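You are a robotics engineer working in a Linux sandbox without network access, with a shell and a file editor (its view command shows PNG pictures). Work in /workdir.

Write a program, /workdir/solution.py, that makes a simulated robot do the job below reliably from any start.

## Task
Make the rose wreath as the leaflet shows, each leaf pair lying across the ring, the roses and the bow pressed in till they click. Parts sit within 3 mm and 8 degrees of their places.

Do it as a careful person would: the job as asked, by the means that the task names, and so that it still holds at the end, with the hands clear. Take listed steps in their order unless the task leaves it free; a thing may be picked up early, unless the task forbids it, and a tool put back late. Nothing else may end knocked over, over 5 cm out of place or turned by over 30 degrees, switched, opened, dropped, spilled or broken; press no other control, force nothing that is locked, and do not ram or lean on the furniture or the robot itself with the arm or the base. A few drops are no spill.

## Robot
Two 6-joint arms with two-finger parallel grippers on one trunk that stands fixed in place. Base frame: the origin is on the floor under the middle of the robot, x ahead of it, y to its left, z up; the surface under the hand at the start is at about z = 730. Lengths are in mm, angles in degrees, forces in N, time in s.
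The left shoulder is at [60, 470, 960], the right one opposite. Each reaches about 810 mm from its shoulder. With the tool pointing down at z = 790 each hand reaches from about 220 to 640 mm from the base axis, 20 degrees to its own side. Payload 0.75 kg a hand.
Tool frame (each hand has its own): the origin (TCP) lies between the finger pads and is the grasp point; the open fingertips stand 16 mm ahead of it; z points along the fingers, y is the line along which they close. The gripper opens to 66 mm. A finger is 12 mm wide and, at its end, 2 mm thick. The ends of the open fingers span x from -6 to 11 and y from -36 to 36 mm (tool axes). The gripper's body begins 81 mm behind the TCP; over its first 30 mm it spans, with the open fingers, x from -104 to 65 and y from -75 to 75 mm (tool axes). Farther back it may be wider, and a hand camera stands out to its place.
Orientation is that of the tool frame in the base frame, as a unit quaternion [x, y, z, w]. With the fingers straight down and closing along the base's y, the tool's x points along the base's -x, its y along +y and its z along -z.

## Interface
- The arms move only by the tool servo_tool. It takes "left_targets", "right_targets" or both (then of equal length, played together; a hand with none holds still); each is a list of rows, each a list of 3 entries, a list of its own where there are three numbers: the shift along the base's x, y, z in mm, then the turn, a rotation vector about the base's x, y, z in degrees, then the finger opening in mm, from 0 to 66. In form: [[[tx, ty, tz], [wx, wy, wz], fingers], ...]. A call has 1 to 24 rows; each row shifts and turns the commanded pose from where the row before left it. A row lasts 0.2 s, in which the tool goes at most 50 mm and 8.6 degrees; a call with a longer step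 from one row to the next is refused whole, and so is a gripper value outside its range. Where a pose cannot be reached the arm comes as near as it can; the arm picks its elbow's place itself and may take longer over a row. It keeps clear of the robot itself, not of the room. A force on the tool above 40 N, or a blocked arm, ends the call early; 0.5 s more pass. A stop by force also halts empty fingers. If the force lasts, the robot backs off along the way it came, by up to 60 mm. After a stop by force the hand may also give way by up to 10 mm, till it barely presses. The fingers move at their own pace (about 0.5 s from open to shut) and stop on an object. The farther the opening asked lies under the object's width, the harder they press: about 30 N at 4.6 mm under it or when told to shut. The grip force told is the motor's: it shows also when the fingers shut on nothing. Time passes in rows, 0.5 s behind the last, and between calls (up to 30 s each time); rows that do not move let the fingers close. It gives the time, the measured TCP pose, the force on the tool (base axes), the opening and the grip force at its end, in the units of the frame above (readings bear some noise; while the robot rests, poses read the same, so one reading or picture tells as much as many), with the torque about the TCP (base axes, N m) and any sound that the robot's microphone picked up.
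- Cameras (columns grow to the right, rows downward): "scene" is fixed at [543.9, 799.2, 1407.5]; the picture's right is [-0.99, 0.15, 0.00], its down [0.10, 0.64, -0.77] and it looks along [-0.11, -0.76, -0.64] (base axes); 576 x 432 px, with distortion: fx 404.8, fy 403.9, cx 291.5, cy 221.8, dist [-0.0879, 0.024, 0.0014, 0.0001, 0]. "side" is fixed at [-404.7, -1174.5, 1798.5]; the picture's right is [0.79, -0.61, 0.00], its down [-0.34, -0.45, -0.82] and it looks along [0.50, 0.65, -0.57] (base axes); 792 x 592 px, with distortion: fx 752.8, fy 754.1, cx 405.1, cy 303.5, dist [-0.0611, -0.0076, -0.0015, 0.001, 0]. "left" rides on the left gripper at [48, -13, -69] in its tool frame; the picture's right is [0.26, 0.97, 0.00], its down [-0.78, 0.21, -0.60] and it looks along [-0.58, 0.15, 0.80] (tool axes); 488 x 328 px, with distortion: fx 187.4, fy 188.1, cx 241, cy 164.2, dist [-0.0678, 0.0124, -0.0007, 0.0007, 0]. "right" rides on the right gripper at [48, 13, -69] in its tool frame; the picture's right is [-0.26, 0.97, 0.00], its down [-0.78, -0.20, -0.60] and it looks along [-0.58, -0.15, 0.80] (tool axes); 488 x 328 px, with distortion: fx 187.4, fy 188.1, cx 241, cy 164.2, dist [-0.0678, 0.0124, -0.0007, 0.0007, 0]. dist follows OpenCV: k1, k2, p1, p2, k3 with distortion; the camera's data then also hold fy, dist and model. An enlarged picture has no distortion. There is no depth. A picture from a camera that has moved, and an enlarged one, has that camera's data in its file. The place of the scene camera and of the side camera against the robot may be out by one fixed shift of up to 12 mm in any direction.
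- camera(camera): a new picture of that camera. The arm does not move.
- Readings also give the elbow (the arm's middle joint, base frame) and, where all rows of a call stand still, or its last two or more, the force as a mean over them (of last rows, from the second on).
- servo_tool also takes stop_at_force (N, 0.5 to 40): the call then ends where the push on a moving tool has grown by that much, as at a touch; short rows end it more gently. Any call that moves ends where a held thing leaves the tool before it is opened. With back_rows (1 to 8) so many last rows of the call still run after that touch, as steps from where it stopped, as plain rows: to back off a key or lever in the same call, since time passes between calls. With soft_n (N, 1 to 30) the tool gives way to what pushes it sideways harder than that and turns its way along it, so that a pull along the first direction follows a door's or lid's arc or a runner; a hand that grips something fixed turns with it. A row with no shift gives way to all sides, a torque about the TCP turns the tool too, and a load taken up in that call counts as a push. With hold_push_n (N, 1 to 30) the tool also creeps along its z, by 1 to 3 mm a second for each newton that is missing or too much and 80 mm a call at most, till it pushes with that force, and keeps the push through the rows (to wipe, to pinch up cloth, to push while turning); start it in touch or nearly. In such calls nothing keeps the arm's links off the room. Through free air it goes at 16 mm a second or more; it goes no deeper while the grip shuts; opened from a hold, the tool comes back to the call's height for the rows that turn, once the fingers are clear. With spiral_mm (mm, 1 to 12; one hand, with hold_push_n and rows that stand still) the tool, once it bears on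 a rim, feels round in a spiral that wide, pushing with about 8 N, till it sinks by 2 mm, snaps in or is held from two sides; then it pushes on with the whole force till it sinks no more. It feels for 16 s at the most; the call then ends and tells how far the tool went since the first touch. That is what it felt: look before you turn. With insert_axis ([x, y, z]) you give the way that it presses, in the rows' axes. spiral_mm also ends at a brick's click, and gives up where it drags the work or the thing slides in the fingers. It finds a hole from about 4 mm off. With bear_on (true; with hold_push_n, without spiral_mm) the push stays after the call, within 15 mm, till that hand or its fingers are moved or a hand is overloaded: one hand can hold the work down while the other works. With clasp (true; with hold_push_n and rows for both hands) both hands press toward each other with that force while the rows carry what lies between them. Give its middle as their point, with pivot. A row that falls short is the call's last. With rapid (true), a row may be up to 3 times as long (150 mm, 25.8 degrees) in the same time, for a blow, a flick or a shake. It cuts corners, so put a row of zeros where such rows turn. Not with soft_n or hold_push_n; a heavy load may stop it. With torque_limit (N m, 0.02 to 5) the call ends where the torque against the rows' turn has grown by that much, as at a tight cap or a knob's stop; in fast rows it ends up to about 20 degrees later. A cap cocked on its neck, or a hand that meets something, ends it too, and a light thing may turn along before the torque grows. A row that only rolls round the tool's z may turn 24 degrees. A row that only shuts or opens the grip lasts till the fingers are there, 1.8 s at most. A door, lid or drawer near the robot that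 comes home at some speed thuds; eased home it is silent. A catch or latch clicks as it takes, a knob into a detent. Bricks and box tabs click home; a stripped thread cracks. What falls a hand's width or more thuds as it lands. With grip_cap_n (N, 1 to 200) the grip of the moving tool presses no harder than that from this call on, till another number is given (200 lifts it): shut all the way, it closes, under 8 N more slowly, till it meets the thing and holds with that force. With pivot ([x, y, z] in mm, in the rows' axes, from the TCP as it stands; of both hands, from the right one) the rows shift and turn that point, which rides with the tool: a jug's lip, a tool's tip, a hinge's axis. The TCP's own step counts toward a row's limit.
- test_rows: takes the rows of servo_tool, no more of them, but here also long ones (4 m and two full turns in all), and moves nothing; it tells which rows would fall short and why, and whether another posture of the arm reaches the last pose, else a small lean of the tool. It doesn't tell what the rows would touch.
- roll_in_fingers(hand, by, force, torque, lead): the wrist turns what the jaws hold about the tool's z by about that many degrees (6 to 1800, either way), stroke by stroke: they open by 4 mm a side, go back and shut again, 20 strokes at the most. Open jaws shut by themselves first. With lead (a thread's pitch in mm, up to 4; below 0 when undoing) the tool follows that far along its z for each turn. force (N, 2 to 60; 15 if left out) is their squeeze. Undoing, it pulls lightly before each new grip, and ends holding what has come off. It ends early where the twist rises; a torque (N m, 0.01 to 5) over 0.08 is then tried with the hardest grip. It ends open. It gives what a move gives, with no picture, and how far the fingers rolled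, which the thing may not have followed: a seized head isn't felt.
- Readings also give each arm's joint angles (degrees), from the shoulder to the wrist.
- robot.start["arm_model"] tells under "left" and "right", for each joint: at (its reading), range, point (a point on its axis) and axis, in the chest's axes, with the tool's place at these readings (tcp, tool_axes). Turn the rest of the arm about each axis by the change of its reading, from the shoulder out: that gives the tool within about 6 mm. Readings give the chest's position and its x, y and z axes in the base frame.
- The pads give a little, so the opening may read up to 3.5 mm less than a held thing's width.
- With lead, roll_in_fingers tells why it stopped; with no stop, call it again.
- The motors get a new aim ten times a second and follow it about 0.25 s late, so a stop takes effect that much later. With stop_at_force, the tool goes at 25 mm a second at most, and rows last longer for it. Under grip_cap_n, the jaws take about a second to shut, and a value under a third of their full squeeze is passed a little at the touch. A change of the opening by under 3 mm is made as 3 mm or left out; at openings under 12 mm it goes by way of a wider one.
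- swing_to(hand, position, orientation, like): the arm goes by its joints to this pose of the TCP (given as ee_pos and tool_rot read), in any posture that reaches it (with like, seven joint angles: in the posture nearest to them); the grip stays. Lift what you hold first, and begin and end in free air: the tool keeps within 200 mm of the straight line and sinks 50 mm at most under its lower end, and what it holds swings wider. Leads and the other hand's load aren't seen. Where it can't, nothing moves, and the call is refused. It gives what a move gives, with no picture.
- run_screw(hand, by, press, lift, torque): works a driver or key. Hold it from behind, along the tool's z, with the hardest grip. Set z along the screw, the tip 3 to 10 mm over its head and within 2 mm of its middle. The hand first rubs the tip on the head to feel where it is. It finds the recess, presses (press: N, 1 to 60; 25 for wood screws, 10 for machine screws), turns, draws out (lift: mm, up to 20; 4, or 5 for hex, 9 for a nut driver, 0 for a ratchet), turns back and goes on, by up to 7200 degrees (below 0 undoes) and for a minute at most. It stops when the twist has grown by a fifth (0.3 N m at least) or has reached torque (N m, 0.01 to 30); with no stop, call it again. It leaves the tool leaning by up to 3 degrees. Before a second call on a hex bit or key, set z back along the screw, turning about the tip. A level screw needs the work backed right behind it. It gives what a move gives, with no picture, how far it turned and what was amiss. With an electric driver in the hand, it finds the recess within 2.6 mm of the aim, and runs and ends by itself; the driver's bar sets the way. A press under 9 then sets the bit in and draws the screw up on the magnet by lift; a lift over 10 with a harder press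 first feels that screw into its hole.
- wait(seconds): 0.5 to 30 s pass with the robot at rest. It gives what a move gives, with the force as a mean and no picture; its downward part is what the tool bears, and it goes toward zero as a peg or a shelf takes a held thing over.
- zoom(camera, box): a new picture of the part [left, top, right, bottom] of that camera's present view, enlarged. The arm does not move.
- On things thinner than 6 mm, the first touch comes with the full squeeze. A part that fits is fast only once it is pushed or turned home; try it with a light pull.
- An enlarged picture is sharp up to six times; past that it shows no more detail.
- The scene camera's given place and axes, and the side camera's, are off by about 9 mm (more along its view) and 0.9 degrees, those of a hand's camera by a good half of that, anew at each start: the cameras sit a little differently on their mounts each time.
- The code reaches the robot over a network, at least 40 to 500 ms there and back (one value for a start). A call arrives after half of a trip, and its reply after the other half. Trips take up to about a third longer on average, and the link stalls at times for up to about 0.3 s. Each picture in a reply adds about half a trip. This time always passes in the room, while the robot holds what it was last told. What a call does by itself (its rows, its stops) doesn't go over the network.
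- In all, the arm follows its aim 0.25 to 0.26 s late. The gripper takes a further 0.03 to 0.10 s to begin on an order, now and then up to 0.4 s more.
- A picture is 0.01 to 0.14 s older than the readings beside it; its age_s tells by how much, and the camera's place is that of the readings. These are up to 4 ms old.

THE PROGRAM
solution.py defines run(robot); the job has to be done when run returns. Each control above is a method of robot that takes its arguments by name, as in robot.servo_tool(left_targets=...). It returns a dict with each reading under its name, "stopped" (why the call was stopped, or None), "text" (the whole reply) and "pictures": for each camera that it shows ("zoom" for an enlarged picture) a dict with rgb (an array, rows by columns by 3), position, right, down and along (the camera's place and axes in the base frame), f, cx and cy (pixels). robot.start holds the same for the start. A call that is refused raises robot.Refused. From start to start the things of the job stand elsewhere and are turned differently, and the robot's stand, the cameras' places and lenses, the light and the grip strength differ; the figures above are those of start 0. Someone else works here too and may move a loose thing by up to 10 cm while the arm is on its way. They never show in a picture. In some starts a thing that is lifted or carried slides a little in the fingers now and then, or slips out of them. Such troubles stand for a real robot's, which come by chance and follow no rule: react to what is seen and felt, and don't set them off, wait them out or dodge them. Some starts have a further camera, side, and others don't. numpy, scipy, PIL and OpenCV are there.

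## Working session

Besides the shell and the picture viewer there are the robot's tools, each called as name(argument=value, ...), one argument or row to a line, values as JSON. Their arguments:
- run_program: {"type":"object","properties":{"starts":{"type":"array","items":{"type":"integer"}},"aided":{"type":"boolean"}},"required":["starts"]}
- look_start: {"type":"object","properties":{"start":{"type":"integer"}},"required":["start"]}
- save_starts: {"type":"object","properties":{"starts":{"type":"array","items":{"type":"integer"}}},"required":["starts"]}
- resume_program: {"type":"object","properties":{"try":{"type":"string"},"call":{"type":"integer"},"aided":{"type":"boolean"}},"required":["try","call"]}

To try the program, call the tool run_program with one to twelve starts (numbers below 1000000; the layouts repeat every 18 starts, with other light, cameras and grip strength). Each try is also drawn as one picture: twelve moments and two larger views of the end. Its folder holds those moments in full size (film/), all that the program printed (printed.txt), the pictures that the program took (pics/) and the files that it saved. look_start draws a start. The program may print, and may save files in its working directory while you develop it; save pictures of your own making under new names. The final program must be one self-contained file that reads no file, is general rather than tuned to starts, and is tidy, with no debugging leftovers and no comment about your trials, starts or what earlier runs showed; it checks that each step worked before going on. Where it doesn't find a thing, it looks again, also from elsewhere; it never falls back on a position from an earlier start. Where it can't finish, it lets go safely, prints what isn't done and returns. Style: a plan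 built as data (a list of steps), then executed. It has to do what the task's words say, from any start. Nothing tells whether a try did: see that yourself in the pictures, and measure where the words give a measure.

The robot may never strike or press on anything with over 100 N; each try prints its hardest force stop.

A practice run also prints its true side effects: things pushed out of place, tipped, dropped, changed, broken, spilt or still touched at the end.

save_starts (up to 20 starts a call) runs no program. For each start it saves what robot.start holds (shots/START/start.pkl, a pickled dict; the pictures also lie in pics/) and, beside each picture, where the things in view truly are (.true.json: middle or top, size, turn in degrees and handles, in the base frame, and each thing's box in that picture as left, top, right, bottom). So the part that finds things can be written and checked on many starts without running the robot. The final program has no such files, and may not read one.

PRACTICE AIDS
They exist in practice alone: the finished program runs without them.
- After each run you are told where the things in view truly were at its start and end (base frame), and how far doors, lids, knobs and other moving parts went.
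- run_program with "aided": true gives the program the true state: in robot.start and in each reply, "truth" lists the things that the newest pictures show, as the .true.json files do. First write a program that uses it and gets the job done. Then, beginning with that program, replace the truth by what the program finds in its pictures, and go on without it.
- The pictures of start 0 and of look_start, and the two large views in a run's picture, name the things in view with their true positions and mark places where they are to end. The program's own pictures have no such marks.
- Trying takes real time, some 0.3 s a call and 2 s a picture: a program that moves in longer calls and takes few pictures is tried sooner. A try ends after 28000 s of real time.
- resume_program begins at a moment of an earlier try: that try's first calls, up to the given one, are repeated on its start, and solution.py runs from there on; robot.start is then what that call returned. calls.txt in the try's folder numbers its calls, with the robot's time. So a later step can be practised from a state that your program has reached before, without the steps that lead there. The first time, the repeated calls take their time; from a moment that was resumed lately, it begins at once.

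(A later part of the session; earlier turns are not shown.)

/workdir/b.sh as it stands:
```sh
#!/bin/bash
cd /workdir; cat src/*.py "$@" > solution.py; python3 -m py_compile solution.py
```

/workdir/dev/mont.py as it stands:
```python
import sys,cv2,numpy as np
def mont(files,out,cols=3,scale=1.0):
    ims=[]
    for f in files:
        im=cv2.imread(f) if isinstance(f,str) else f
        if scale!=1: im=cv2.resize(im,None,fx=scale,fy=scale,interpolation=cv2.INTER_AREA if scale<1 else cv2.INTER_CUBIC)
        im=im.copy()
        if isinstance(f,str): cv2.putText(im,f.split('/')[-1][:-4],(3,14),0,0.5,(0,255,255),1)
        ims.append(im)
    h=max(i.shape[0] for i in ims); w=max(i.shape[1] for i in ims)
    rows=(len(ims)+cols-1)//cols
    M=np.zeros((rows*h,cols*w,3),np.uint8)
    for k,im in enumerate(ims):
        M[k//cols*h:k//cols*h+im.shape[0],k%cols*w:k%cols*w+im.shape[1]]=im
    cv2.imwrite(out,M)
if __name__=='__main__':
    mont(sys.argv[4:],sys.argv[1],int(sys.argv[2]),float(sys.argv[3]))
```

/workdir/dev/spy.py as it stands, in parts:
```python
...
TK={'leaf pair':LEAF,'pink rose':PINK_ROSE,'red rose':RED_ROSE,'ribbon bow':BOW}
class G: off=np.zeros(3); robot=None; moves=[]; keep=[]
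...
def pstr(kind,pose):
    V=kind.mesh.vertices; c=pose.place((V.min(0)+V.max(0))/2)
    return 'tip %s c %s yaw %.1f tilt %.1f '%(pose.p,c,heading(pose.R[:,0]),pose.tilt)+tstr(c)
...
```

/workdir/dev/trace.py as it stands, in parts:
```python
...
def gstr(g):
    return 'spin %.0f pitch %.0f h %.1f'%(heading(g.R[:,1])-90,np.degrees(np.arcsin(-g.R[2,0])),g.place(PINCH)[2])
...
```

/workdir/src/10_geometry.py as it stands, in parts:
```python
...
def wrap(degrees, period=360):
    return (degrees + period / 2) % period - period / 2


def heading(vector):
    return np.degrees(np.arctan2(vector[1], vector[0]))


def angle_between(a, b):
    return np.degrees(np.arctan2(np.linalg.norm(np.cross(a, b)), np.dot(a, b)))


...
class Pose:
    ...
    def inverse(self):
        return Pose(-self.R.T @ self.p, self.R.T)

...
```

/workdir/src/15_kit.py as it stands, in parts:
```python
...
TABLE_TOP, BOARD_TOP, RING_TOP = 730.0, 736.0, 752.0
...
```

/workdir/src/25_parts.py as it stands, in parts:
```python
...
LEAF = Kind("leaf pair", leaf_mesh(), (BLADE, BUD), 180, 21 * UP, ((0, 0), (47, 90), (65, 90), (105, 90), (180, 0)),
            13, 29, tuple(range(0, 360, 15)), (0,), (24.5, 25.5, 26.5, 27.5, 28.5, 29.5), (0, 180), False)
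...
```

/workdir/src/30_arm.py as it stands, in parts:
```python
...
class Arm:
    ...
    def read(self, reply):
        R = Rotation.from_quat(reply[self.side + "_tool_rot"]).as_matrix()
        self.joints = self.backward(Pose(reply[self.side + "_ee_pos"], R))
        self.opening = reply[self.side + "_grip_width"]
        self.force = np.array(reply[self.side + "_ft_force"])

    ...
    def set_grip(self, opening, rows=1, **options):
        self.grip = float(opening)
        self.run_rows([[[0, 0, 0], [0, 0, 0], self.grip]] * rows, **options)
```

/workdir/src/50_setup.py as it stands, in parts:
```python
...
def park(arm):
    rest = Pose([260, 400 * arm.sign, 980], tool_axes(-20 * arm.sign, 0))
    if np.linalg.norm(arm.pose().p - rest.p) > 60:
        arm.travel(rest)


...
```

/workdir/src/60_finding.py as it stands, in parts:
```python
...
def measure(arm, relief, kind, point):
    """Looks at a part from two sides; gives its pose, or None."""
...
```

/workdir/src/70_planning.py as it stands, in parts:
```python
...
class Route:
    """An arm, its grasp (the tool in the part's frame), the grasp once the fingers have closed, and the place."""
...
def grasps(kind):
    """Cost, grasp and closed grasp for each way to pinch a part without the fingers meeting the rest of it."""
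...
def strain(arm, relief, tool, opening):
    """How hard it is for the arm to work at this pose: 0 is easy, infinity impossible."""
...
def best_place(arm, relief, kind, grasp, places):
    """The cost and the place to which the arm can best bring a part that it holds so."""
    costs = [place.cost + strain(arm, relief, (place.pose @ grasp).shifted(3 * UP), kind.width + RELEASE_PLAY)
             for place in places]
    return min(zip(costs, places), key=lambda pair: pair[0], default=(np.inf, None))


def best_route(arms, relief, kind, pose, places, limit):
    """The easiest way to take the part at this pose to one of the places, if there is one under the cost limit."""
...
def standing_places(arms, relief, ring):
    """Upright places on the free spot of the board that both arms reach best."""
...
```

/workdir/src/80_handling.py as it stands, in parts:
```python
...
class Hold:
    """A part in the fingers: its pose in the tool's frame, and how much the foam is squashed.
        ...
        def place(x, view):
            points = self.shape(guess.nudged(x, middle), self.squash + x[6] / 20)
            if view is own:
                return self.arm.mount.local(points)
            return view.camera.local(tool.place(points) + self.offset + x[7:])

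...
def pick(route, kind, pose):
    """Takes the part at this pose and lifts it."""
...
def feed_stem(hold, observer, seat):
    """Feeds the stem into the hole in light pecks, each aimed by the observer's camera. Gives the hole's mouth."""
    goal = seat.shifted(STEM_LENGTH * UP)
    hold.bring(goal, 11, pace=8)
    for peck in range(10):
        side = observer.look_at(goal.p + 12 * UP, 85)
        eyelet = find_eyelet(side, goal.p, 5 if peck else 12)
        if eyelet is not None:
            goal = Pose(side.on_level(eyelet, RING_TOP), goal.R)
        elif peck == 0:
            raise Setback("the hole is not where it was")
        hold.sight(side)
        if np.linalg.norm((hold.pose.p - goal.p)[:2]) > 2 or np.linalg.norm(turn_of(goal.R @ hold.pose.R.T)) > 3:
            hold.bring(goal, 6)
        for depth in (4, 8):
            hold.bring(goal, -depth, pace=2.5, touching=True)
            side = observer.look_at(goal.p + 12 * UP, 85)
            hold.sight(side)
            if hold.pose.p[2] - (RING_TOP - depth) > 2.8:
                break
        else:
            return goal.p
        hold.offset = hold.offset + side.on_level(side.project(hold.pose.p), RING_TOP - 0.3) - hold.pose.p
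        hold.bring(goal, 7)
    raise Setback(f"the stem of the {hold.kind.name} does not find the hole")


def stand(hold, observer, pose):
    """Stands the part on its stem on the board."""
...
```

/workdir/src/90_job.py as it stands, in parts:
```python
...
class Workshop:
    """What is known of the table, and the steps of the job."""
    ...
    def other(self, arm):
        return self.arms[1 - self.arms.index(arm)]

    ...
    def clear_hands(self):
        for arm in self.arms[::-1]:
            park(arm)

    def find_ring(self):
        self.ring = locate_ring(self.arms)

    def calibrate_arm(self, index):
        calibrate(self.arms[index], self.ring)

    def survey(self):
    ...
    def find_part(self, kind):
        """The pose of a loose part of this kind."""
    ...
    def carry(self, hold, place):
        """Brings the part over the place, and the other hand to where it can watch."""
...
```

```bash
cd /workdir; cut -c1-230 runs/024_start0/log.txt
```

```text
clear the view
find the ring
  #10 ring [461.2   9.4 752. ] off [-7.8  9.4  0. ]
calibrate the right arm
calibrate the left arm
set leaf pair 1 of 7
  #78 survey [('leaf', [372.0, -365.0], 0.99), ('leaf', [373.0, -176.0], 0.25), ('leaf', [489.0, -405.0], 0.97), ('leaf', [467.0, -215.0], 0.92), ('leaf', [541.0, -349.0], 0.89), ('leaf', [529.0, -214.0], 0.9), ('leaf', [586.0, -2
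  #83 recognise 0.94 tip [ 465.3 -216.   738.4] c [ 465.  -216.1  754.9] yaw 90.1 tilt 1.0 TRUE leaf [ 465.2 -215.6  755. ] yaw -90.0 tilt 0
  #83 route 3.34 right hole 0 spin -150 pitch -35 h 25.5 roll 0 picklean 35 margins 22 6 [561.2   9.4 739. ]
  #86 settle 3.0 calls 1 [-0.1  0.6  0.1]
  #87 refine 0.92 d [ 0.3 -0.3 -0.2] tip [ 465.6 -216.3  738.3] c [ 465.4 -216.5  754.8] yaw 90.1 tilt 1.1 TRUE leaf [ 465.2 -215.6  755. ] yaw -90.0 tilt 0
  #88 settle 2.0 calls 1 [-0.6 -0.3 -0.7]
  #90 settle 1.5 calls 2 [ 0.3 -0.3 -1.1]
  #94 sight f 0.82 0.80 g 6.5 sq 0.60 dheld [1.8 1.1 1.1] [ 0.7  2.9 -1.9] off [0. 0. 0.] tip [ 463.  -214.9  793.1] c [ 463.2 -215.7  809.6] yaw 92.3 tilt 3.0 TRUE leaf [ 464.2 -214.6  811. ] yaw -85.0 tilt 2
  #98 sight f 0.82 g 6.7 sq 0.60 dheld [0.1 0.4 0.2] [ 1.3  1.5 -2.6] off [0. 0. 0.] tip [560.1   7.2 789.2] c [559.7   7.  805.7] yaw 2.7 tilt 1.6 TRUE leaf [560.2   7.4 806. ] yaw -172.0 tilt 2
  #98 lookout [-244.3  179.7  134.2] margin 7
  #100 bring 11 rel [-0.2 -0.7  8.2]
  #101 eyelet moved [0.2 0.4 0. ]
  #102 sight f 0.89 g 6.7 sq 0.61 dheld [-0.5  0.7 -0.6] [ 1.8 -3.3 -3. ] off [ 0.4  0.5 -0.4] rel [-1.1 -1.9  8.5] rot [-1.5  3.1  4. ] F [-7.1 -6.5  0.8] [560.2   8.4 778. ] yaw -174.0 tilt 4
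  #103 bring 6 rel [-1.5  1.   3.7]
  #104 bring -4 rel [ 1.3 -0.8 -2.5]
  #106 sight f 0.86 g 6.7 sq 0.62 dheld [-0.2  0.2 -0.3] [ 0.8  0.2 -1.1] off [ 1.4  0.9 -0.4] rel [ 0.9 -1.3 -2.1] rot [-0.   0.2  1.5] F [-4.7 -4.9  2.7] [561.2   8.4 767. ] yaw -178.0 tilt 1
  #107 bring -8 rel [ 1.4  0.9 -5.2]
  #109 sight f 0.83 g 6.7 sq 0.61 dheld [ 0.1  0.1 -0.2] [-0.3 -0.1 -0.2] off [ 2.   0.7 -0.9] rel [ 1.2 -0.3 -5. ] rot [-0.2 -0.   1.3] F [-1.4 -1.6  2. ] [561.2  10.4 764. ] yaw -178.0 tilt 1
  #110 bring 7 rel [1.5 0.2 9.1]
  #111 eyelet moved [1.2 0.1 0. ]
  #112 sight f 0.84 g 6.7 sq 0.60 dheld [ 0.1 -0.5  0.1] [-0.2 -0.4  1.5] off [-5.3  5.2  1.9] rel [ 0.9 -1.6  7.5] rot [ 0.7  0.4 -0.5] F [ 0.2  0.9 -2.2] [569.2   3.4 774. ] yaw -178.0 tilt 1
  #113 bring -4 rel [3.3 1.8 1.6]
  #115 sight f 0.84 g 6.7 sq 0.60 dheld [-0.2  0.  -0.4] [-0.  -0.2 -0.4] off [-3.8  4.5  1.5] rel [3.5 0.4 2. ] rot [ 1.  -0.1  0.1] F [-3.1 -4.1  5.2] [570.2   6.4 768. ] yaw -177.0 tilt 1
  #116 bring 7 rel [ 0.7 -0.5  5.8]
  #117 eyelet moved [0.1 0.2 0. ]
  #118 sight f 0.86 g 6.7 sq 0.61 dheld [-0.1  0.4 -0.1] [ 0.4  0.1 -1.2] off [ 0.9  1.3 -1. ] rel [ 0.1 -1.6  6.3] rot [ 0.7 -0.2  1.6] F [ 7.1  7.3 -2. ] [562.2   8.4 775. ] yaw -177.0 tilt 1
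  #119 bring -4 rel [-0.4  1.1 -5.9]
  #121 sight f 0.84 g 6.7 sq 0.61 dheld [ 0.2  0.2 -0.3] [ 0.2  0.1 -0.4] off [ 1.3  1.  -1.3] rel [-0.7  0.1 -5.6] rot [ 0.8 -0.3  1.8] F [-1.4 -1.7  0.9] [561.2  10.4 763. ] yaw -177.0 tilt 1
  #122 bring -8 rel [ 0.8 -0.4 -9.2]
  #124 sight f 0.83 g 6.7 sq 0.60 dheld [ 0.1 -0.1 -0.3] [0.2 0.1 0.2] off [ 1.8  1.4 -1.4] rel [ 0.3 -0.7 -8.6] rot [ 0.9 -0.5  1.6] F [-2.6 -2.8  1.7] [562.2   9.4 760. ] yaw -177.0 tilt 1
  #125 bring -10.5 rel [ 0.7  2.4 -9.1]
  #128 refine 0.93 d [ 0.1  1.5 -0.8] tip [561.   10.1 739.6] c [561.1  10.1 756.1] yaw 2.8 tilt 0.1 TRUE leaf [561.2  10.4 755. ] yaw -177.0 tilt 0
set leaf pair 2 of 7
  #135 recognise 0.93 tip [ 527.6 -216.   738.5] c [ 527.1 -216.1  755. ] yaw 90.1 tilt 1.5 TRUE leaf [ 527.2 -215.6  755. ] yaw -90.0 tilt 0
  #135 route 3.28 right hole 4 spin -210 pitch -35 h 25.5 roll 0 picklean 36 margins 17 7 [438.9 106.9 739. ]
  #138 settle 3.0 calls 1 [-1.  -1.6 -1.6]
  #139 refine 0.91 d [-0.5 -0.1  0.3] tip [ 527.  -216.2  738.7] c [ 526.6 -216.3  755.2] yaw 89.9 tilt 1.3 TRUE leaf [ 527.2 -215.6  755. ] yaw -90.0 tilt 0
  #141 settle 2.0 calls 2 [ 0.7  0.5 -0.5]
  #142 settle 1.5 calls 1 [-0.5 -0.1  0.1]
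  #146 sight f 0.83 0.83 g 6.4 sq 0.59 dheld [1.4 0.6 0.6] [-0.7 -1.3  0.8] off [0. 0. 0.] tip [ 526.5 -213.7  796.5] c [ 526.4 -213.5  813. ] yaw 89.3 tilt 0.8 TRUE leaf [ 526.2 -211.6  813. ] yaw -93.0 tilt 4
  #149 sight f 0.81 g 6.4 sq 0.60 dheld [-0.1 -0.1  0. ] [-0.  -1.2  0.2] off [0. 0. 0.] tip [438.5 106.7 788.7] c [438.5 107.  805.2] yaw 102.8 tilt 1.3 TRUE leaf [438.2 107.4 805. ] yaw -79.0 tilt 3
  #149 lookout [-280.3 -115.9  134.2] margin 32
  #151 bring 11 rel [-0.  -0.3 10.3]
  #152 eyelet moved [ 1.1 -0.1  0. ]
  #153 sight f 0.84 g 6.4 sq 0.60 dheld [-0.2 -0.1 -0.6] [-0.7 -1.7  0.5] off [-0.5 -0.4 -0.3] rel [-2.8 -1.8 10.7] rot [-3.   0.2 -0.9] F [0.4 0.4 1.7] [438.2 107.4 779. ] yaw -79.0 tilt 3
  #154 bring 6 rel [ 2.8 -1.7  3.7]
  #155 bring -4 rel [-0.3 -0.1 -3.9]
  #157 sight f 0.81 g 6.5 sq 0.59 dheld [ 0.2  0.1 -0.2] [-1.7 -0.5  2. ] off [-1.1 -1.  -0.1] rel [-1.6 -1.3 -3.3] rot [-0.8  0.3 -3.2] F [-1.4 -1.4  1.5] [439.2 107.4 764. ] yaw -84.0 tilt 1
  #158 bring -8 rel [ 0.2  0.9 -7.3]
  #160 sight f 0.81 g 6.7 sq 0.59 dheld [ 0.1 -0.2 -0.3] [-0.9 -0.2  1. ] off [-2.2 -1.4  0.2] rel [-2.  -0.3 -6.9] rot [-1.1 -0.  -4.6] F [-3.8 -5.4  2.9] [440.2 108.4 760. ] yaw -86.0 tilt 1
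  #161 bring -10.5 rel [ -0.3  -0.1 -11. ]
  #164 refine 0.91 d [-2.1 -0.8  0.7] tip [440.1 107.5 739.6] c [440.1 107.5 756.1] yaw 94.4 tilt 0.1 TRUE leaf [440.2 108.4 755. ] yaw -86.0 tilt 0
set leaf pair 3 of 7
  #172 recognise 0.93 tip [ 585.4 -214.2  735.3] c [ 585.2 -214.3  751.8] yaw 121.6 tilt 0.6 TRUE leaf [ 585.2 -213.6  752. ] yaw 122.0 tilt 0
  #172 route 1.00 right hole 12 spin -240 pitch -14 h 27.5 roll 0 picklean 14 margins 17 12 [523.5 -68.8 739. ]
  #175 settle 3.0 calls 1 [-1.1 -0.8 -0.9]
  #176 refine 0.92 d [-0.4 -0.2  1.1] tip [ 585.1 -214.5  736.4] c [ 584.8 -214.5  752.9] yaw 121.8 tilt 0.9 TRUE leaf [ 585.2 -213.6  752. ] yaw 122.0 tilt 0
  #177 settle 2.0 calls 1 [ 0.6 -0.8 -1.5]
  #178 settle 1.5 calls 1 [ 0.7 -0.8  0.2]
  #182 sight f 0.78 0.78 g 6.6 sq 0.61 dheld [ 1.2 -0.5  0.1] [ 0.3 -0.1 -0.2] off [0. 0. 0.] tip [ 583.6 -212.7  792.6] c [ 583.5 -212.7  809.1] yaw 122.4 tilt 0.4 TRUE leaf [ 584.2 -211.6  808. ] yaw 123.0 tilt 3
  #185 sight f 0.79 g 6.6 sq 0.61 dheld [0.7 0.1 0.6] [ 0.3  1.6 -0.4] off [0. 0. 0.] tip [523.7 -68.7 786.9] c [523.6 -69.1 803.4] yaw 129.2 tilt 1.5 TRUE leaf [523.2 -68.6 803. ] yaw 129.0 tilt 2
  #185 lookout [-303.1  -10.3  134.2] margin 18
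  #187 bring 11 rel [-0.2  1.  10.8]
  #188 eyelet moved [4.3 0.7 0. ]
  #189 sight f 0.90 g 6.6 sq 0.61 dheld [-0.8 -0.5 -0.1] [ 1.5 -2.   0.6] off [ 0.3 -0.2  0.3] rel [-5.8 -0.9 11.4] rot [0.1 1.7 0.4] F [0.1 0.8 1.9] [522.2 -68.6 779. ] yaw 129.0 tilt 2
  #190 bring 6 rel [ 1.2 -0.8  6.3]
  #191 bring -4 rel [1.4 0.6 0.5]
  #193 sight f 0.81 g 6.6 sq 0.61 dheld [-0.5 -0.1 -0.1] [-0.1 -1.1  0.3] off [0.3 0.  0.2] rel [ 0.4 -0.1  0.7] rot [-0.7  2.   0.1] F [-2.3 -2.   6.5] [528.2 -67.6 769. ] yaw 129.0 tilt 2
  #194 bring 7 rel [0.2 0.4 7. ]
  #195 eyelet moved [-0.8 -0.   0. ]
  #196 sight f 0.89 g 6.6 sq 0.61 dheld [-0.2  0.1  0.3] [-0.5 -0.2  0.1] off [ 1.7  0.5 -0.2] rel [-0.9 -0.   7.7] rot [-0.5  0.  -0.2] F [ 6.7  5.7 -2.3] [525.2 -67.6 776. ] yaw 129.0 tilt 0
  #197 bring -4 rel [ 0.6  0.2 -2.6]
  #199 sight f 0.78 g 6.6 sq 0.62 dheld [-0.1  0.2 -0.1] [ 0.2 -0.1 -0.1] off [2.2 0.5 0.3] rel [ 0.1 -0.8 -2.2] rot [-0.4 -0.3 -0.4] F [-0.7  0.2  1.6] [525.2 -68.6 766. ] yaw 128.0 tilt 0
  #200 bring -8 rel [ 0.3  0.2 -7.6]
  #202 sight f 0.78 g 6.6 sq 0.62 dheld [0.1 0.  0.4] [-0.2  0.5  0. ] off [ 1.8  0.  -0.1] rel [-1.  -0.4 -8. ] rot [ 0.1 -0.9 -0.5] F [0.1 0.4 1.5] [524.2 -67.6 761. ] yaw 128.0 tilt 1
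  #203 bring -10.5 rel [ 0.1  0.8 -9.7]
  #206 refine 0.91 d [-1.  -0.   0.4] tip [524.4 -68.1 739.5] c [524.3 -68.2 756. ] yaw 128.2 tilt 0.7 TRUE leaf [524.2 -67.6 755. ] yaw 128.0 tilt 0
set leaf pair 4 of 7
  #214 recognise 0.95 tip [ 539.8 -351.7  735.7] c [ 539.8 -351.4  752.2] yaw 11.6 tilt 1.0 TRUE leaf [ 540.2 -350.6  752. ] yaw 12.0 tilt 0
  #214 route 0.67 right hole 6 spin -75 pitch -14 h 26.5 roll 0 picklean 13 margins 22 14 [371.1  52.8 739. ]
  #217 settle 3.0 calls 1 [ 0.9 -0.4  1.5]
  #218 refine 0.92 d [ 0.4 -0.2  0.7] tip [ 540.2 -351.6  736.4] c [ 540.2 -351.6  752.9] yaw 11.6 tilt 0.1 TRUE leaf [ 540.2 -350.6  752. ] yaw 12.0 tilt 0
  #219 settle 2.0 calls 1 [ 0.7  0.5 -0.3]
  #220 settle 1.5 calls 1 [-0.   0.6 -0.3]
   # 221 stopped: stopped in row 1 (right hand): the held thing left the tool; the commanded pose is now the measured one | 
  #224 sight f 0.00 0.00 0.00 0.00 0.00 0.00 0.00 g 0.0 sq 0.12 dheld [0. 0. 0.] [0. 0. 0.] off [0. 0. 0.] tip [ 551.3 -349.8  797.3] c [ 551.1 -349.9  813.8] yaw 12.6 tilt 0.9 TRUE leaf [ 543.2 -368.6  745. ] yaw 7.0 tilt 65
Traceback (most recent call last):
  File "solution.py", line 1468, in run
    try: body(Spy(robot))
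         ~~~~^^^^^^^^^^^^
  File "solution.py", line 1422, in run
    action(shop, *arguments)
    ~~~~~~^^^^^^^^^^^^^^^^^^
  File "solution.py", line 1382, in set_part
    hold = pick(route, kind, pose)
  File "solution.py", line 1223, in pick
    hold.sight(guesses=[route.closed.inverse()])
    ~~~~~~~~~~^^^^^^^^^^^^^^^^^^^^^^^^^^^^^^^^^^
  File "solution.py", line 1506, in sight
    try: _sight(s,side,guesses)
         ~~~~~~^^^^^^^^^^^^^^^^
  File "solution.py", line 1190, in sight
    raise Setback(f"the {self.kind.name} is not in the fingers")
<run_path>.Setback: the leaf pair is not in the fingers
END calls 224 robot time 318.9 real 175 cpu 14
```

```bash
cd /workdir; python3 - <<'E'
p='src/80_handling.py'; s=open(p).read()
s=s.replace('''            if hold.pose.p[2] - (RING_TOP - depth) > 2.8:
                break
        else:
            return goal.p
''','''            sunk = RING_TOP - hold.pose.p[2]
            if sunk > 3.8:
                return goal.p
            if depth - sunk > 3:
                break
''').replace("for depth in (4, 8):","for depth in (4.5, 7.5):")
open(p,'w').write(s)
E
cat > dev/x8.py <<'E'
def tru(p):
    return min((t for t in G.robot.truth if t['name'] in TK),key=lambda t:np.linalg.norm(np.array(t['centre'])+G.off-p))
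@spied
def run(robot):
    shop=Workshop(robot); shop.clear_hands(); shop.find_ring(); shop.calibrate_arm(0); shop.calibrate_arm(1); shop.survey()
    n=int(os.getcwd().split('start')[-1]); rng=np.random.default_rng(n); kind=LEAF; pose=None
    for cycle in range(22):
        try:
            if pose is None: pose=shop.find_part(kind)
            relief=shop.relief(); places=standing_places(shop.arms,relief,shop.ring); route=None
            if pose.tilt<10:
                arm=min(shop.arms,key=lambda a:np.linalg.norm(a.shoulder-pose.p)+rng.uniform(0,60))
                for i in rng.permutation(len(grasps(kind))):
                    c,g,cl=grasps(kind)[i]
                    if strain(arm,relief,pose@g,kind.opening)<2.5:
                        m,pl=best_place(arm,relief,kind,cl,places)
                        if m<3: route=Route(m,arm,g,cl,pl); break
            route=route or best_route(shop.arms,relief,kind,pose,places,12)
            if route is None: print('RES noroute',pstr(kind,pose)); pose=None; continue
            arm=route.arm; ob=shop.other(arm); park(ob); t0=tru(pose.p); tag='RES %s tilt0 %2d %s lean %.0f'%(arm.side[0],t0['tilt'],gstr(route.closed),180-(pose@route.grasp).tilt)
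            p0=pose; pose=None
            try: hold=pick(route,kind,p0)
            except Setback as e:
                print(tag,'FAIL',e,'#',robot.n); pose=measure(arm,relief,kind,p0.place(kind.middle)); continue
            def rel():
                t=tru(hold.pose.p); W=arm.pose()@route.closed.inverse()
                return '(dyaw %3.0f est %3.0f dtilt %3.0f)'%(wrap(t['yaw']-heading(W.R[:,0]),180),wrap(heading(hold.pose.R[:,0])-heading(W.R[:,0]),180),angle_between(hold.pose.axis,W.axis))
            a=rel(); shop.carry(hold,route.place); b=rel()
            rl=Hold.release
            def release(s): G.c=rel()+' tilt %d est %.1f'%(tru(s.pose.p)['tilt'],s.pose.tilt); rl(s)
            Hold.release=release; stand(hold,ob,route.place.pose); Hold.release=rl
            pose=measure(arm,relief,kind,route.place.pose.place(kind.middle))
            print(tag,a,b,G.c,'-> tilt',tru(route.place.pose.p)['tilt'],'#',robot.n)
        except Setback as e: print('RES setback',e); pose=None; [a.set_grip(66) for a in shop.arms]
E
./b.sh dev/spy.py dev/trace.py dev/x8.py
```

```text
(no output)
```

run_program(
  starts=[11,3],
  aided=true,
)

```text
start 11: the program ran to its end; ended at 369 s after 230 calls; force stops 0; side effects: wreath leaves is still touched; picture: runs/025_start11/film.png
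truly, at the start (base frame, mm): leaf pair middle [286.0, -242.0, 752.0], turned 161.0 degrees; leaf pair middle [361.0, -175.0, 755.0], turned -90.0 degrees; leaf pair middle [565.0, -202.0, 752.0], turned 17.0 degrees; leaf pair middle [529.0, -275.0, 752.0], turned 32.0 degrees; leaf pair middle [303.0, -322.0, 752.0], turned 67.0 degrees; leaf pair middle [361.0, -290.0, 755.0], turned -90.0 degrees; leaf pair middle [433.0, -326.0, 752.0], turned 174.0 degrees; ribbon bow middle [349.0, 234.0, 753.0], turned -88.0 degrees; pink rose middle [376.0, 496.0, 750.0], turned 165.0 degrees; red rose middle [399.0, 404.0, 759.0], turned -90.0 degrees; pink rose middle [542.0, 426.0, 756.0], turned -156.0 degrees; pink rose middle [314.0, 324.0, 759.0], turned -90.0 degrees; red rose middle [514.0, 500.0, 750.0], turned 28.0 degrees; pink rose middle [484.0, 324.0, 759.0], turned -90.0 degrees; wreath ring middle [433.0, 50.0, 744.0], turned -90.0 degrees; wreath project board middle [414.0, 50.0, 741.0], turned -90.0 degrees
truly, at the end (base frame, mm): leaf pair middle [286.0, -242.0, 752.0], turned 161.0 degrees; leaf pair middle [294.0, -80.0, 744.0], turned 176.0 degrees; leaf pair middle [282.0, -61.0, 752.0], turned 27.0 degrees; leaf pair middle [529.0, -275.0, 752.0], turned 32.0 degrees; leaf pair middle [303.0, -322.0, 752.0], turned 67.0 degrees; leaf pair middle [361.0, -290.0, 755.0], turned -90.0 degrees; leaf pair middle [433.0, -326.0, 752.0], turned 174.0 degrees; ribbon bow middle [349.0, 234.0, 753.0], turned -88.0 degrees; pink rose middle [376.0, 496.0, 750.0], turned 165.0 degrees; red rose middle [399.0, 404.0, 759.0], turned -90.0 degrees; pink rose middle [542.0, 426.0, 756.0], turned -156.0 degrees; pink rose middle [314.0, 324.0, 759.0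], turned -90.0 degrees; red rose middle [514.0, 500.0, 750.0], turned 28.0 degrees; pink rose middle [484.0, 324.0, 759.0], turned -90.0 degrees; wreath project board middle [414.0, 50.0, 741.0], turned -90.0 degrees; wreath ring middle [433.0, 50.0, 744.0], turned -90.0 degrees

start 3: the program ran to its end; ended at 1413 s after 805 calls; force stops 0; side effects: none; picture: runs/025_start3/film.png
truly, at the start (base frame, mm): leaf pair middle [309.0, -333.0, 743.0], turned 79.0 degrees; leaf pair middle [411.0, -225.0, 755.0], turned -90.0 degrees; leaf pair middle [381.0, -449.0, 746.0], turned 63.0 degrees; leaf pair middle [561.0, -278.0, 752.0], turned 78.0 degrees; leaf pair middle [349.0, -340.0, 755.0], turned -90.0 degrees; leaf pair middle [411.0, -340.0, 755.0], turned -90.0 degrees; leaf pair middle [465.0, -419.0, 746.0], turned 79.0 degrees; ribbon bow middle [350.0, 200.0, 756.0], turned -90.0 degrees; pink rose middle [415.0, 394.0, 756.0], turned -36.0 degrees; red rose middle [585.0, 356.0, 756.0], turned -163.0 degrees; pink rose middle [585.0, 442.0, 750.0], turned -31.0 degrees; pink rose middle [485.0, 433.0, 750.0], turned 177.0 degrees; red rose middle [449.0, 274.0, 759.0], turned -90.0 degrees; pink rose middle [588.0, 272.0, 756.0], turned -147.0 degrees; wreath ring middle [483.0, 0.0, 744.0], turned -90.0 degrees; wreath project board middle [464.0, 0.0, 741.0], turned -90.0 degrees
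truly, at the end (base frame, mm): leaf pair middle [309.0, -333.0, 743.0], turned 79.0 degrees; leaf pair middle [476.0, -5.0, 745.0], turned -109.0 degrees; leaf pair middle [381.0, -449.0, 746.0], turned 63.0 degrees; leaf pair middle [454.0, 1.0, 752.0], turned -1.0 degrees; leaf pair middle [349.0, -340.0, 755.0], turned -90.0 degrees; leaf pair middle [411.0, -340.0, 755.0], turned -90.0 degrees; leaf pair middle [465.0, -419.0, 746.0], turned 79.0 degrees; ribbon bow middle [350.0, 200.0, 756.0], turned -90.0 degrees; pink rose middle [415.0, 394.0, 756.0], turned -36.0 degrees; red rose middle [585.0, 356.0, 756.0], turned -163.0 degrees; pink rose middle [585.0, 442.0, 750.0], turned -31.0 degrees; pink rose middle [485.0, 433.0, 750.0], turned 177.0 degrees; red rose middle [449.0, 274.0, 759.0], turned -90.0 degrees; pink rose middle [588.0, 272.0, 756.0], turned -147.0 degrees; wreath ring middle [483.0, 0.0, 744.0], turned -90.0 degrees; wreath project board middle [464.0, 0.0, 741.0], turned -90.0 degrees
```

```bash
cd /workdir; grep -h "RES\|END\|Error\|stopped" runs/025*/log.txt | cut -c1-220
```

```text
RES r tilt0  0 spin -240 pitch -6 h 26.5 lean 5 (dyaw  -0 est  -0 dtilt   1) (dyaw  -1 est  -0 dtilt   1) (dyaw  -1 est  -0 dtilt   0) tilt 1 est 0.7 -> tilt 0 # 115
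RES r tilt0  0 spin -240 pitch 35 h 28.5 lean 36 (dyaw   0 est   0 dtilt   1) (dyaw   1 est   1 dtilt   1) (dyaw   1 est   1 dtilt   1) tilt 0 est 0.7 -> tilt 0 # 147
RES r tilt0  0 spin -15 pitch 10 h 24.5 lean 10 (dyaw   0 est   1 dtilt   3) (dyaw   1 est   1 dtilt   4) (dyaw   0 est   1 dtilt   2) tilt 1 est 1.3 -> tilt 0 # 179
RES setback the leaf pair is not in the fingers
RecursionError: maximum recursion depth exceeded
END calls 230 robot time 369.0 real 180 cpu 14
RES r tilt0  0 spin -105 pitch -29 h 27.5 lean 29 (dyaw  -0 est   0 dtilt   0) (dyaw   0 est  -0 dtilt   0) (dyaw   0 est  -0 dtilt   0) tilt 0 est 0.6 -> tilt 65 # 115
RES r tilt0 65 spin 90 pitch -35 h 25.5 lean 30 (dyaw  -1 est   0 dtilt   2) (dyaw   0 est  -0 dtilt   1) (dyaw  -0 est  -0 dtilt   0) tilt 0 est 0.4 -> tilt 0 # 150
RES r tilt0  0 spin -30 pitch 40 h 25.5 lean 40 (dyaw   2 est   2 dtilt   0) (dyaw   3 est   3 dtilt   0) (dyaw   2 est   3 dtilt   0) tilt 1 est 1.1 -> tilt 65 # 182
RES noroute tip [455.5   2.  737.7] c [470.   -1.2 745. ] yaw 77.9 tilt 63.6 TRUE leaf [470.2  -1.3 745. ] yaw -102.0 tilt 65
RES r tilt0  0 spin -120 pitch 44 h 28.5 lean 44 (dyaw   1 est   1 dtilt   5) (dyaw   3 est   0 dtilt   5) (dyaw   3 est   4 dtilt   3) tilt 1 est 0.6 -> tilt 1 # 222
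RES l tilt0  1 spin 15 pitch -22 h 24.5 lean 23 (dyaw   1 est   2 dtilt   1) (dyaw   2 est   2 dtilt   1) (dyaw   2 est   3 dtilt   1) tilt 1 est 0.9 -> tilt 1 # 261
RES l tilt0  1 spin 30 pitch -14 h 25.5 lean 15 (dyaw  -0 est  -1 dtilt   1) (dyaw  -0 est  -1 dtilt   1) (dyaw  -0 est  -0 dtilt   0) tilt 0 est 0.4 -> tilt 37 # 297
RES l tilt0 37 spin 90 pitch -22 h 26.5 lean 25 (dyaw   4 est   4 dtilt   9) (dyaw   5 est   4 dtilt   9) (dyaw   5 est   4 dtilt   8) tilt 1 est 0.4 -> tilt 65 # 332
RES l tilt0 65 spin 90 pitch -35 h 25.5 lean 31 (dyaw  -0 est  -0 dtilt   1) (dyaw   0 est  -0 dtilt   0) (dyaw  -1 est  -0 dtilt   1) tilt 0 est 0.6 -> tilt 0 # 369
RES l tilt0  0 spin -45 pitch 30 h 27.5 lean 30 (dyaw  -4 est  -3 dtilt   1) (dyaw  -3 est  -4 dtilt   1) (dyaw  -3 est  -2 dtilt   1) tilt 1 est 0.6 -> tilt 43 # 402
RES l tilt0 43 spin -45 pitch 24 h 26.5 lean 21 (dyaw  -1 est  -0 dtilt   2) (dyaw   1 est   2 dtilt   2) (dyaw   1 est   1 dtilt   2) tilt 0 est 0.4 -> tilt 42 # 438
RES r tilt0 42 spin 30 pitch -22 h 25.5 lean 24 (dyaw  -2 est  -2 dtilt   1) (dyaw  -3 est  -3 dtilt   1) (dyaw  -3 est  -3 dtilt   3) tilt 0 est 0.2 -> tilt 39 # 473
RES r tilt0 39 spin 15 pitch -22 h 24.5 lean 22 (dyaw  -2 est  -3 dtilt   1) (dyaw  -2 est  -4 dtilt   1) (dyaw  -1 est  -3 dtilt   0) tilt 1 est 1.1 -> tilt 0 # 512
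RES r tilt0  0 spin -165 pitch -22 h 24.5 lean 22 (dyaw  -0 est   0 dtilt   1) (dyaw   0 est   1 dtilt   1) (dyaw   0 est  -0 dtilt   0) tilt 2 est 1.5 -> tilt 0 # 547
RES l tilt0  0 spin 15 pitch 44 h 24.5 lean 45 (dyaw  -0 est  -0 dtilt   1) (dyaw  -1 est  -0 dtilt   1) (dyaw  -1 est  -1 dtilt   0) tilt 0 est 0.6 -> tilt 65 # 579
RES l tilt0 65 spin -90 pitch 40 h 25.5 lean 28 (dyaw  -0 est   0 dtilt   1) (dyaw  -0 est  -0 dtilt   2) (dyaw  -1 est  -1 dtilt   2) tilt 0 est 0.7 -> tilt 0 # 618
RES r tilt0  0 spin -195 pitch 35 h 24.5 lean 35 (dyaw  -4 est  -5 dtilt   1) (dyaw  -4 est  -5 dtilt   1) (dyaw  -4 est  -4 dtilt   3) tilt 1 est 1.1 -> tilt 0 # 656
RES l tilt0  0 spin 60 pitch 24 h 28.5 lean 26 (dyaw  -1 est  -1 dtilt   1) (dyaw  -0 est  -1 dtilt   2) (dyaw  -1 est  -0 dtilt   0) tilt 1 est 0.8 -> tilt 0 # 689
RES r tilt0  0 spin 15 pitch 17 h 24.5 lean 17 (dyaw   0 est  -1 dtilt   1) (dyaw  -0 est  -2 dtilt   2) (dyaw   0 est  -1 dtilt   1) tilt 1 est 0.1 -> tilt 0 # 721
RES l tilt0  0 spin -90 pitch 35 h 26.5 lean 35 FAIL the leaf pair is not in the fingers # 733
RES l tilt0 65 spin 90 pitch -35 h 25.5 lean 32 (dyaw  -0 est   0 dtilt   1) (dyaw   1 est  -0 dtilt   1) (dyaw   0 est  -0 dtilt   1) tilt 0 est 0.2 -> tilt 0 # 772
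RES r tilt0  0 spin -105 pitch -14 h 26.5 lean 15 (dyaw  -0 est  -0 dtilt   1) (dyaw  -1 est  -0 dtilt   2) (dyaw  -1 est   0 dtilt   1) tilt 1 est 0.5 -> tilt 0 # 805
END calls 805 robot time 1412.6 real 680 cpu 42
```

```bash
cd /workdir; cat runs/025*/log.txt | grep -B9 "RES.*->" | grep "bring -2\|RES\|sight.*rel" | awk '/sight/{s=$0; sub(/.*off/,"off",s); sub(/rot.*F/,"F",s)} /bring/{b=$0} /RES/{print $2,$6,$8,"|",substr(s,1,90),"|",b,"=>",$(NF-2)}' | sed 's/  */ /g'; grep -B12 -A3 "RES setback\|FAIL" runs/025*/log.txt | cut -c28-230
```

```text
r -240 -6 | off [ 0.6 -1.1 0.1] rel [-0.3 -0.5 6. ] F [2.1 1.6 1.3] [262.8 -65.3 758. ] yaw 180.0 ti | #107 bring -2 rel [0.4 0.1 0.2] => 0
r -240 35 | off [ 0.3 -1.7 0.5] rel [-0.6 -2.9 3.4] F [-3.6 -3.2 1.5] [262.8 -67.3 755. ] yaw 1.0 t | #139 bring -2 rel [1.3 2.6 0.1] => 0
r -15 10 | off [-0.2 -0.3 0.4] rel [ 0.1 -0.6 3.6] F [-2.3 -3. 1.9] [263.8 -66.3 755. ] yaw 179.0 | #171 bring -2 rel [0.7 1.3 0.2] => 0
r -105 -29 | off [ 0.9 -0. 0.2] rel [ 0.9 -1. 5.3] F [0.7 0.6 2. ] [455.2 2.7 757. ] yaw 179.0 ti | #106 bring -2 rel [ 0.6 -0.2 0.4] => 65
r 90 -35 | off [ 1.1 0.5 -1.3] rel [-0.6 -1.9 3.1] F [-3.2 -4.5 1.5] [453.2 1.7 755. ] yaw -59.0 | #141 bring -2 rel [ 0.9 -0.1 0.7] => 0
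r -30 40 | off [0.4 0.3 1. ] rel [ 0.4 -0.7 3.6] F [-2.4 -2.5 2. ] [454.2 2.7 755. ] yaw -60.0 ti | #174 bring -2 rel [ 1.4 -0.7 0.9] => 65
r -120 44 | off [0.2 1.1 0.7] rel [-0.4 -1.1 4. ] F [-2.8 -5.6 2.1] [454.2 0.7 755. ] yaw 139.0 ti | #213 bring -2 rel [-0.3 1.5 1.3] => 1
l 15 -22 | off [ 0.7 1.3 -0.6] rel [-1.2 2.6 3.1] F [-4.7 5.3 1.8] [452.2 4.7 756. ] yaw 139.0 | #252 bring -2 rel [ 0.2 -0.6 -1.4] => 1
l 30 -14 | off [-0.6 0.8 0.1] rel [-0.9 3. 1.9] F [-5. 6. 0.5] [453.2 5.7 754. ] yaw 121.0 | #288 bring -2 rel [-0.5 -0.4 -1.2] => 37
l 90 -22 | off [-0.9 -0.2 0.3] rel [-1.4 1.9 3. ] F [ 2. -0.1 1.9] [446.2 3.7 755. ] yaw 22.0 | #324 bring -2 rel [-0.4 -0.2 -1. ] => 65
l 90 -35 | off [0.4 0.9 0.3] rel [-1.1 -0.7 5.6] F [ 1.4 -0.4 1.4] [453.2 1.7 758. ] yaw -179.0 t | #361 bring -2 rel [ 0.9 -0.5 -1. ] => 0
l -45 30 | off [-0.3 -0. 0.7] rel [-0.8 -0.3 5.5] F [ 0.9 -0.8 0.6] [454.2 2.7 757. ] yaw 180.0 | #394 bring -2 rel [ 1. -1.2 -0.4] => 43
l -45 24 | off [-0.6 -0.4 0.4] rel [-0.4 1.2 4.2] F [-4.8 6. 1.9] [455.2 4.7 756. ] yaw -1.0 | #430 bring -2 rel [ 0.1 -0.7 -0.8] => 42
r 30 -22 | off [ 0.4 -0.4 0.3] rel [ 0.5 -1.4 2.3] F [-3.8 -6.2 1.8] [455.2 1.7 754. ] yaw 180.0 | #464 bring -2 rel [0.1 0.4 0.7] => 39
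r 15 -22 | off [-0.6 1.6 0.4] rel [0.2 0.5 5.8] F [-2.8 -2.9 1.1] [455.2 2.7 757. ] yaw 62.0 til | #503 bring -2 rel [ 1.3 -0.6 1. ] => 0
r -165 -22 | off [-0.3 1.8 1.4] rel [0.1 0.5 5.8] F [0.7 1. 1. ] [455.2 1.7 757. ] yaw 59.0 tilt 1 | #538 bring -2 rel [1.3 0.3 1.3] => 0
l 15 44 | off [-1.2 -0.6 0.5] rel [-2.4 1.2 3.2] F [-2.8 1.9 2.7] [453.2 4.7 755. ] yaw 80.0 | #571 bring -2 rel [-0.6 -0.9 -0.8] => 65
l -90 40 | off [-0.4 0.6 0. ] rel [-0.8 1.5 4.2] F [-5.2 4.2 1.4] [454.2 3.7 757. ] yaw 180.0 | #610 bring -2 rel [ 0.1 -0.6 -1.3] => 0
r -195 35 | off [ 1.3 -1.3 0.5] rel [-1. -1.8 2.5] F [-3.6 -4.9 1.4] [451.2 2.7 755. ] yaw -139. | #647 bring -2 rel [1.8 0.4 0. ] => 0
l 60 24 | off [-0.7 0.2 0. ] rel [-0.1 2.8 3.7] F [-4.6 4.3 2.4] [455.2 5.7 756. ] yaw -119. | #681 bring -2 rel [-0.8 -1.5 -0.9] => 0
r 15 17 | off [-0.1 0.1 0.5] rel [-1. -0.6 3.1] F [0.2 1.1 2. ] [453.2 3.7 755. ] yaw -139.0 t | #712 bring -2 rel [ 0.1 -0.1 0.3] => 0
l 90 -35 | off [-0.5 0.6 -0.8] rel [-1. 0.4 4.4] F [-3.6 4.3 2. ] [454.2 2.7 757. ] yaw 1.0 t | #764 bring -2 rel [ 1.5 -0. -1.2] => 0
r -105 -14 | off [0.4 0.4 0.2] rel [-0.2 0.5 5.5] F [1.2 0.6 1.9] [454.2 3.7 757. ] yaw -1.0 tilt 1 | #795 bring -2 rel [-0. 0.4 0.6] => 0
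#171 bring -2 rel [0.7 1.3 0.2]
#179 recognise 0.85 tip [263.9 -65.5 735.8] c [263.8 -65.4 752.3] yaw -1.6 tilt 0.4 TRUE leaf [263.8 -65.3 752. ] yaw 178.0 tilt 0
S r tilt0  0 spin -15 pitch 10 h 24.5 lean 10 (dyaw   0 est   1 dtilt   3) (dyaw   1 est   1 dtilt   4) (dyaw   0 est   1 dtilt   2) tilt 1 est 1.3 -> tilt 0 # 179
#183 settle 3.0 calls 1 [ 2.  -0.1  1. ]
#184 refine 0.88 d [ 0.3 -0.   0.6] tip [264.  -65.3 736.3] c [264.1 -65.4 752.8] yaw -1.7 tilt 0.3 TRUE leaf [263.8 -65.3 752. ] yaw 178.0 tilt 0
#186 settle 2.0 calls 2 [-0.1 -0.3 -1.3]
#187 settle 1.5 calls 1 [ 1.1 -0.2  0.5]
#191 sight f 0.76 0.77 g 6.6 sq 0.61 dheld [0.8 0.  0.5] [ 0.4  0.8 -0.9] off [0. 0. 0.] tip [264.1 -62.5 794.1] c [264.3 -62.9 810.6] yaw -0.9 tilt 1.3 TRUE leaf [263.8 -63.3 810. ] yaw 179.0 tilt 1
#194 sight f 0.79 g 6.5 sq 0.61 dheld [ 0.  -0.   0.1] [ 0.4 -0.1  0.3] off [0. 0. 0.] tip [264.6 -65.7 788.5] c [264.6 -65.7 805. ] yaw -0.1 tilt 0.2 TRUE leaf [264.8 -66.3 805. ] yaw 180.0 tilt 1
#194 lookout [-203.3  225.1  134.2] margin 15
#196 bring 10 rel [0.3 0.5 9.5]
#198 sight f 0.27 0.26 0.29 0.27 0.27 0.24 g 6.5 sq 0.61 dheld [0. 0. 0.] [0. 0. 0.] off [0. 0. 0.] rel [ 0.  -0.6  9.7] rot [-0.1  0.1 -0.4] F [-0.2  0.8  2. ] [263.8 -66.3 762. ] yaw 179.0 tilt 1
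S setback the leaf pair is not in the fingers
#207 recognise 0.95 tip [ 544.9 -206.9  735.6] c [ 545.  -206.8  752.1] yaw 17.0 tilt 0.7 TRUE leaf [ 544.8 -207.3  752. ] yaw 17.0 tilt 0
#211 settle 3.0 calls 1 [0.4 1.  0.9]
#212 refine 0.84 d [ 0.1 -0.5  0.1] tip [ 545.1 -207.1  735.7] c [ 545.1 -207.2  752.2] yaw 17.7 tilt 0.2 TRUE leaf [ 544.8 -207.3  752. ] yaw 17.0 tilt 0

707 sight f 0.86 g 6.5 sq 0.60 dheld [ 0.9 -0.2 -0.5] [ 1.2  2.1 -0.9] off [0.4 0.6 0.1] rel [ 0.4 -0.3 12.2] rot [-1.8 -0.6  0.1] F [0.6 2.3 2.3] [454.2   3.7 764. ] yaw -139.0 tilt 1
708 bring 5 rel [-0.4 -1.3  3.1]
710 sight f 0.84 g 6.5 sq 0.60 dheld [-0.2  0.   0.4] [-0.1 -0.1 -0.5] off [-0.1  0.1  0.5] rel [-1.  -0.6  3.1] rot [-1.9 -0.5  0.6] F [0.2 1.1 2. ] [453.2   3.7 755. ] yaw -139.0 tilt 1
711 bring 4 rel [-0.  -0.8  3.8]
712 bring -2 rel [ 0.1 -0.1  0.3]
721 recognise 0.93 tip [453.8   4.5 736.3] c [453.8   4.6 752.8] yaw 41.1 tilt 0.4 TRUE leaf [454.2   4.7 752. ] yaw -139.0 tilt 0
 r tilt0  0 spin 15 pitch 17 h 24.5 lean 17 (dyaw   0 est  -1 dtilt   1) (dyaw  -0 est  -2 dtilt   2) (dyaw   0 est  -1 dtilt   1) tilt 1 est 0.1 -> tilt 0 # 721
725 settle 3.0 calls 1 [-0.6  2.  -1. ]
726 refine 0.86 d [-0.4  0.2 -0.5] tip [453.3   5.  735.8] c [453.4   4.9 752.3] yaw 41.3 tilt 0.5 TRUE leaf [454.2   4.7 752. ] yaw -139.0 tilt 0
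728 settle 2.0 calls 2 [ 0.6 -0.1 -0.5]
729 settle 1.5 calls 1 [ 0.6 -0.2  0.7]
733 sight f 0.00 0.00 0.00 0.00 0.00 0.05 0.00 g 0.0 sq 0.12 dheld [0. 0. 0.] [0. 0. 0.] off [0. 0. 0.] tip [455.7   6.2 794.9] c [455.5   5.9 811.4] yaw 41.2 tilt 0.9 TRUE leaf [444.2  15.7 745. ] yaw -
 l tilt0  0 spin -90 pitch 35 h 26.5 lean 35 FAIL the leaf pair is not in the fingers # 733
738 recognise 0.92 tip [453.9   4.6 738. ] c [444.1  16.2 744.5] yaw -139.8 tilt 66.6 TRUE leaf [444.2  15.7 745. ] yaw -139.0 tilt 65
741 settle 3.0 calls 1 [-1.9  1.  -0.9]
742 refine 0.86 d [-0.4 -0.2  0.5] tip [453.6   4.6 738.3] c [443.8  16.1 745. ] yaw -139.5 tilt 66.2 TRUE leaf [444.2  15.7 745. ] yaw -139.0 tilt 65
```

```bash
cd /workdir; python3 dev/mont.py tmp/m.png 2 0.75 runs/025_start11/o198_sight.jpg runs/025_start11/o166_sight.jpg runs/024_start0/o102_sight.jpg runs/024_start0/o109_sight.jpg runs/024_start0/o193_sight.jpg runs/025_start3/o710_sight.jpg; ls runs/025_start11/o1[5-9]*
```

```text
runs/025_start11/o152_ref.jpg
runs/025_start11/o158_sight.jpg
runs/025_start11/o162_sight.jpg
runs/025_start11/o166_sight.jpg
runs/025_start11/o169_sight.jpg
runs/025_start11/o184_ref.jpg
runs/025_start11/o191_sight.jpg
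runs/025_start11/o194_sight.jpg
runs/025_start11/o198_sight.jpg
```

View /workdir/tmp/m.png

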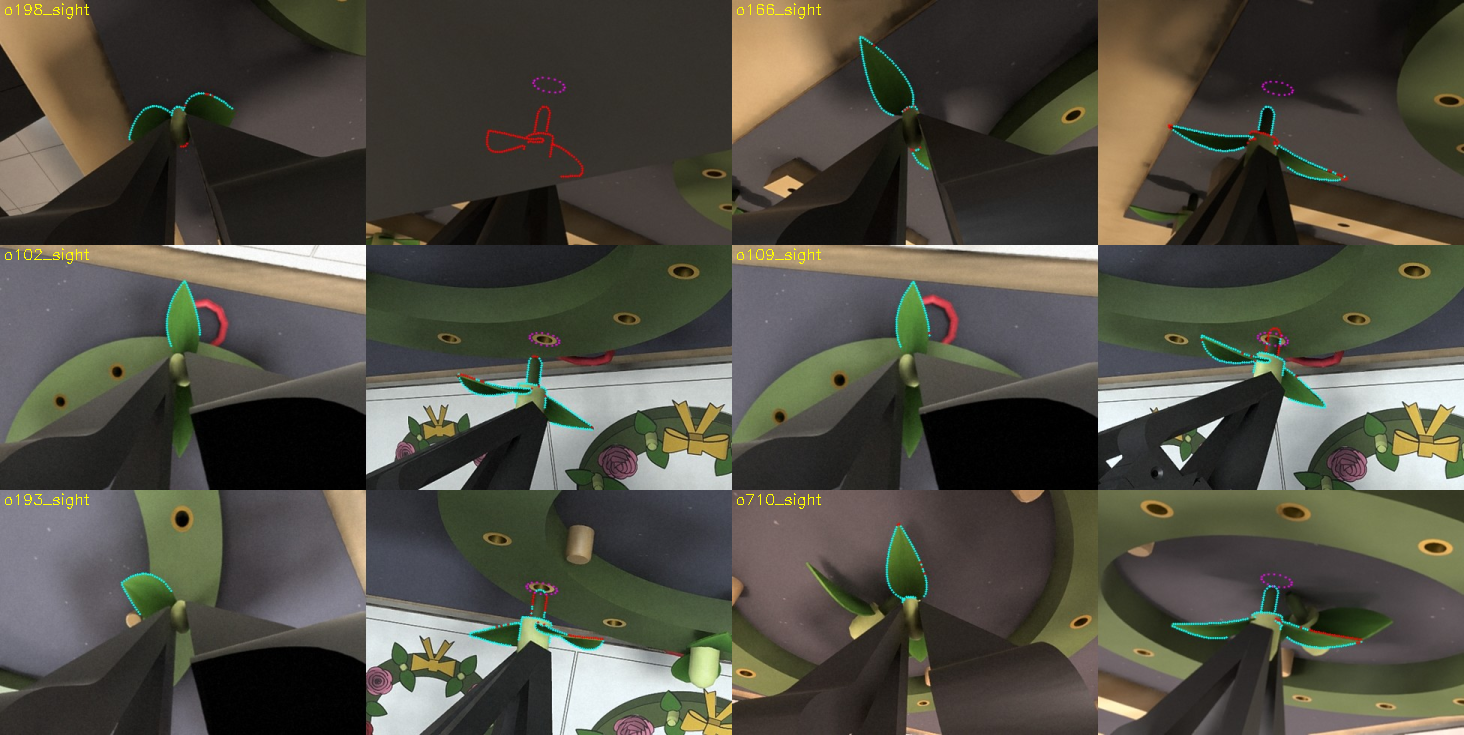

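```bash
cd /workdir; python3 - <<'E'
import cv2,numpy as np
a=cv2.imread('shots/11/pics/000_scene.png'); b=cv2.imread('shots/0/pics/000_side.png')
a=cv2.resize(a,None,fx=592/432,fy=592/432); im=np.hstack([a,b]); im=(255*(im/255.)**0.6).astype(np.uint8)
cv2.imwrite('tmp/m.png',im); print(a.shape)
E
```

```text
(592, 789, 3)
```

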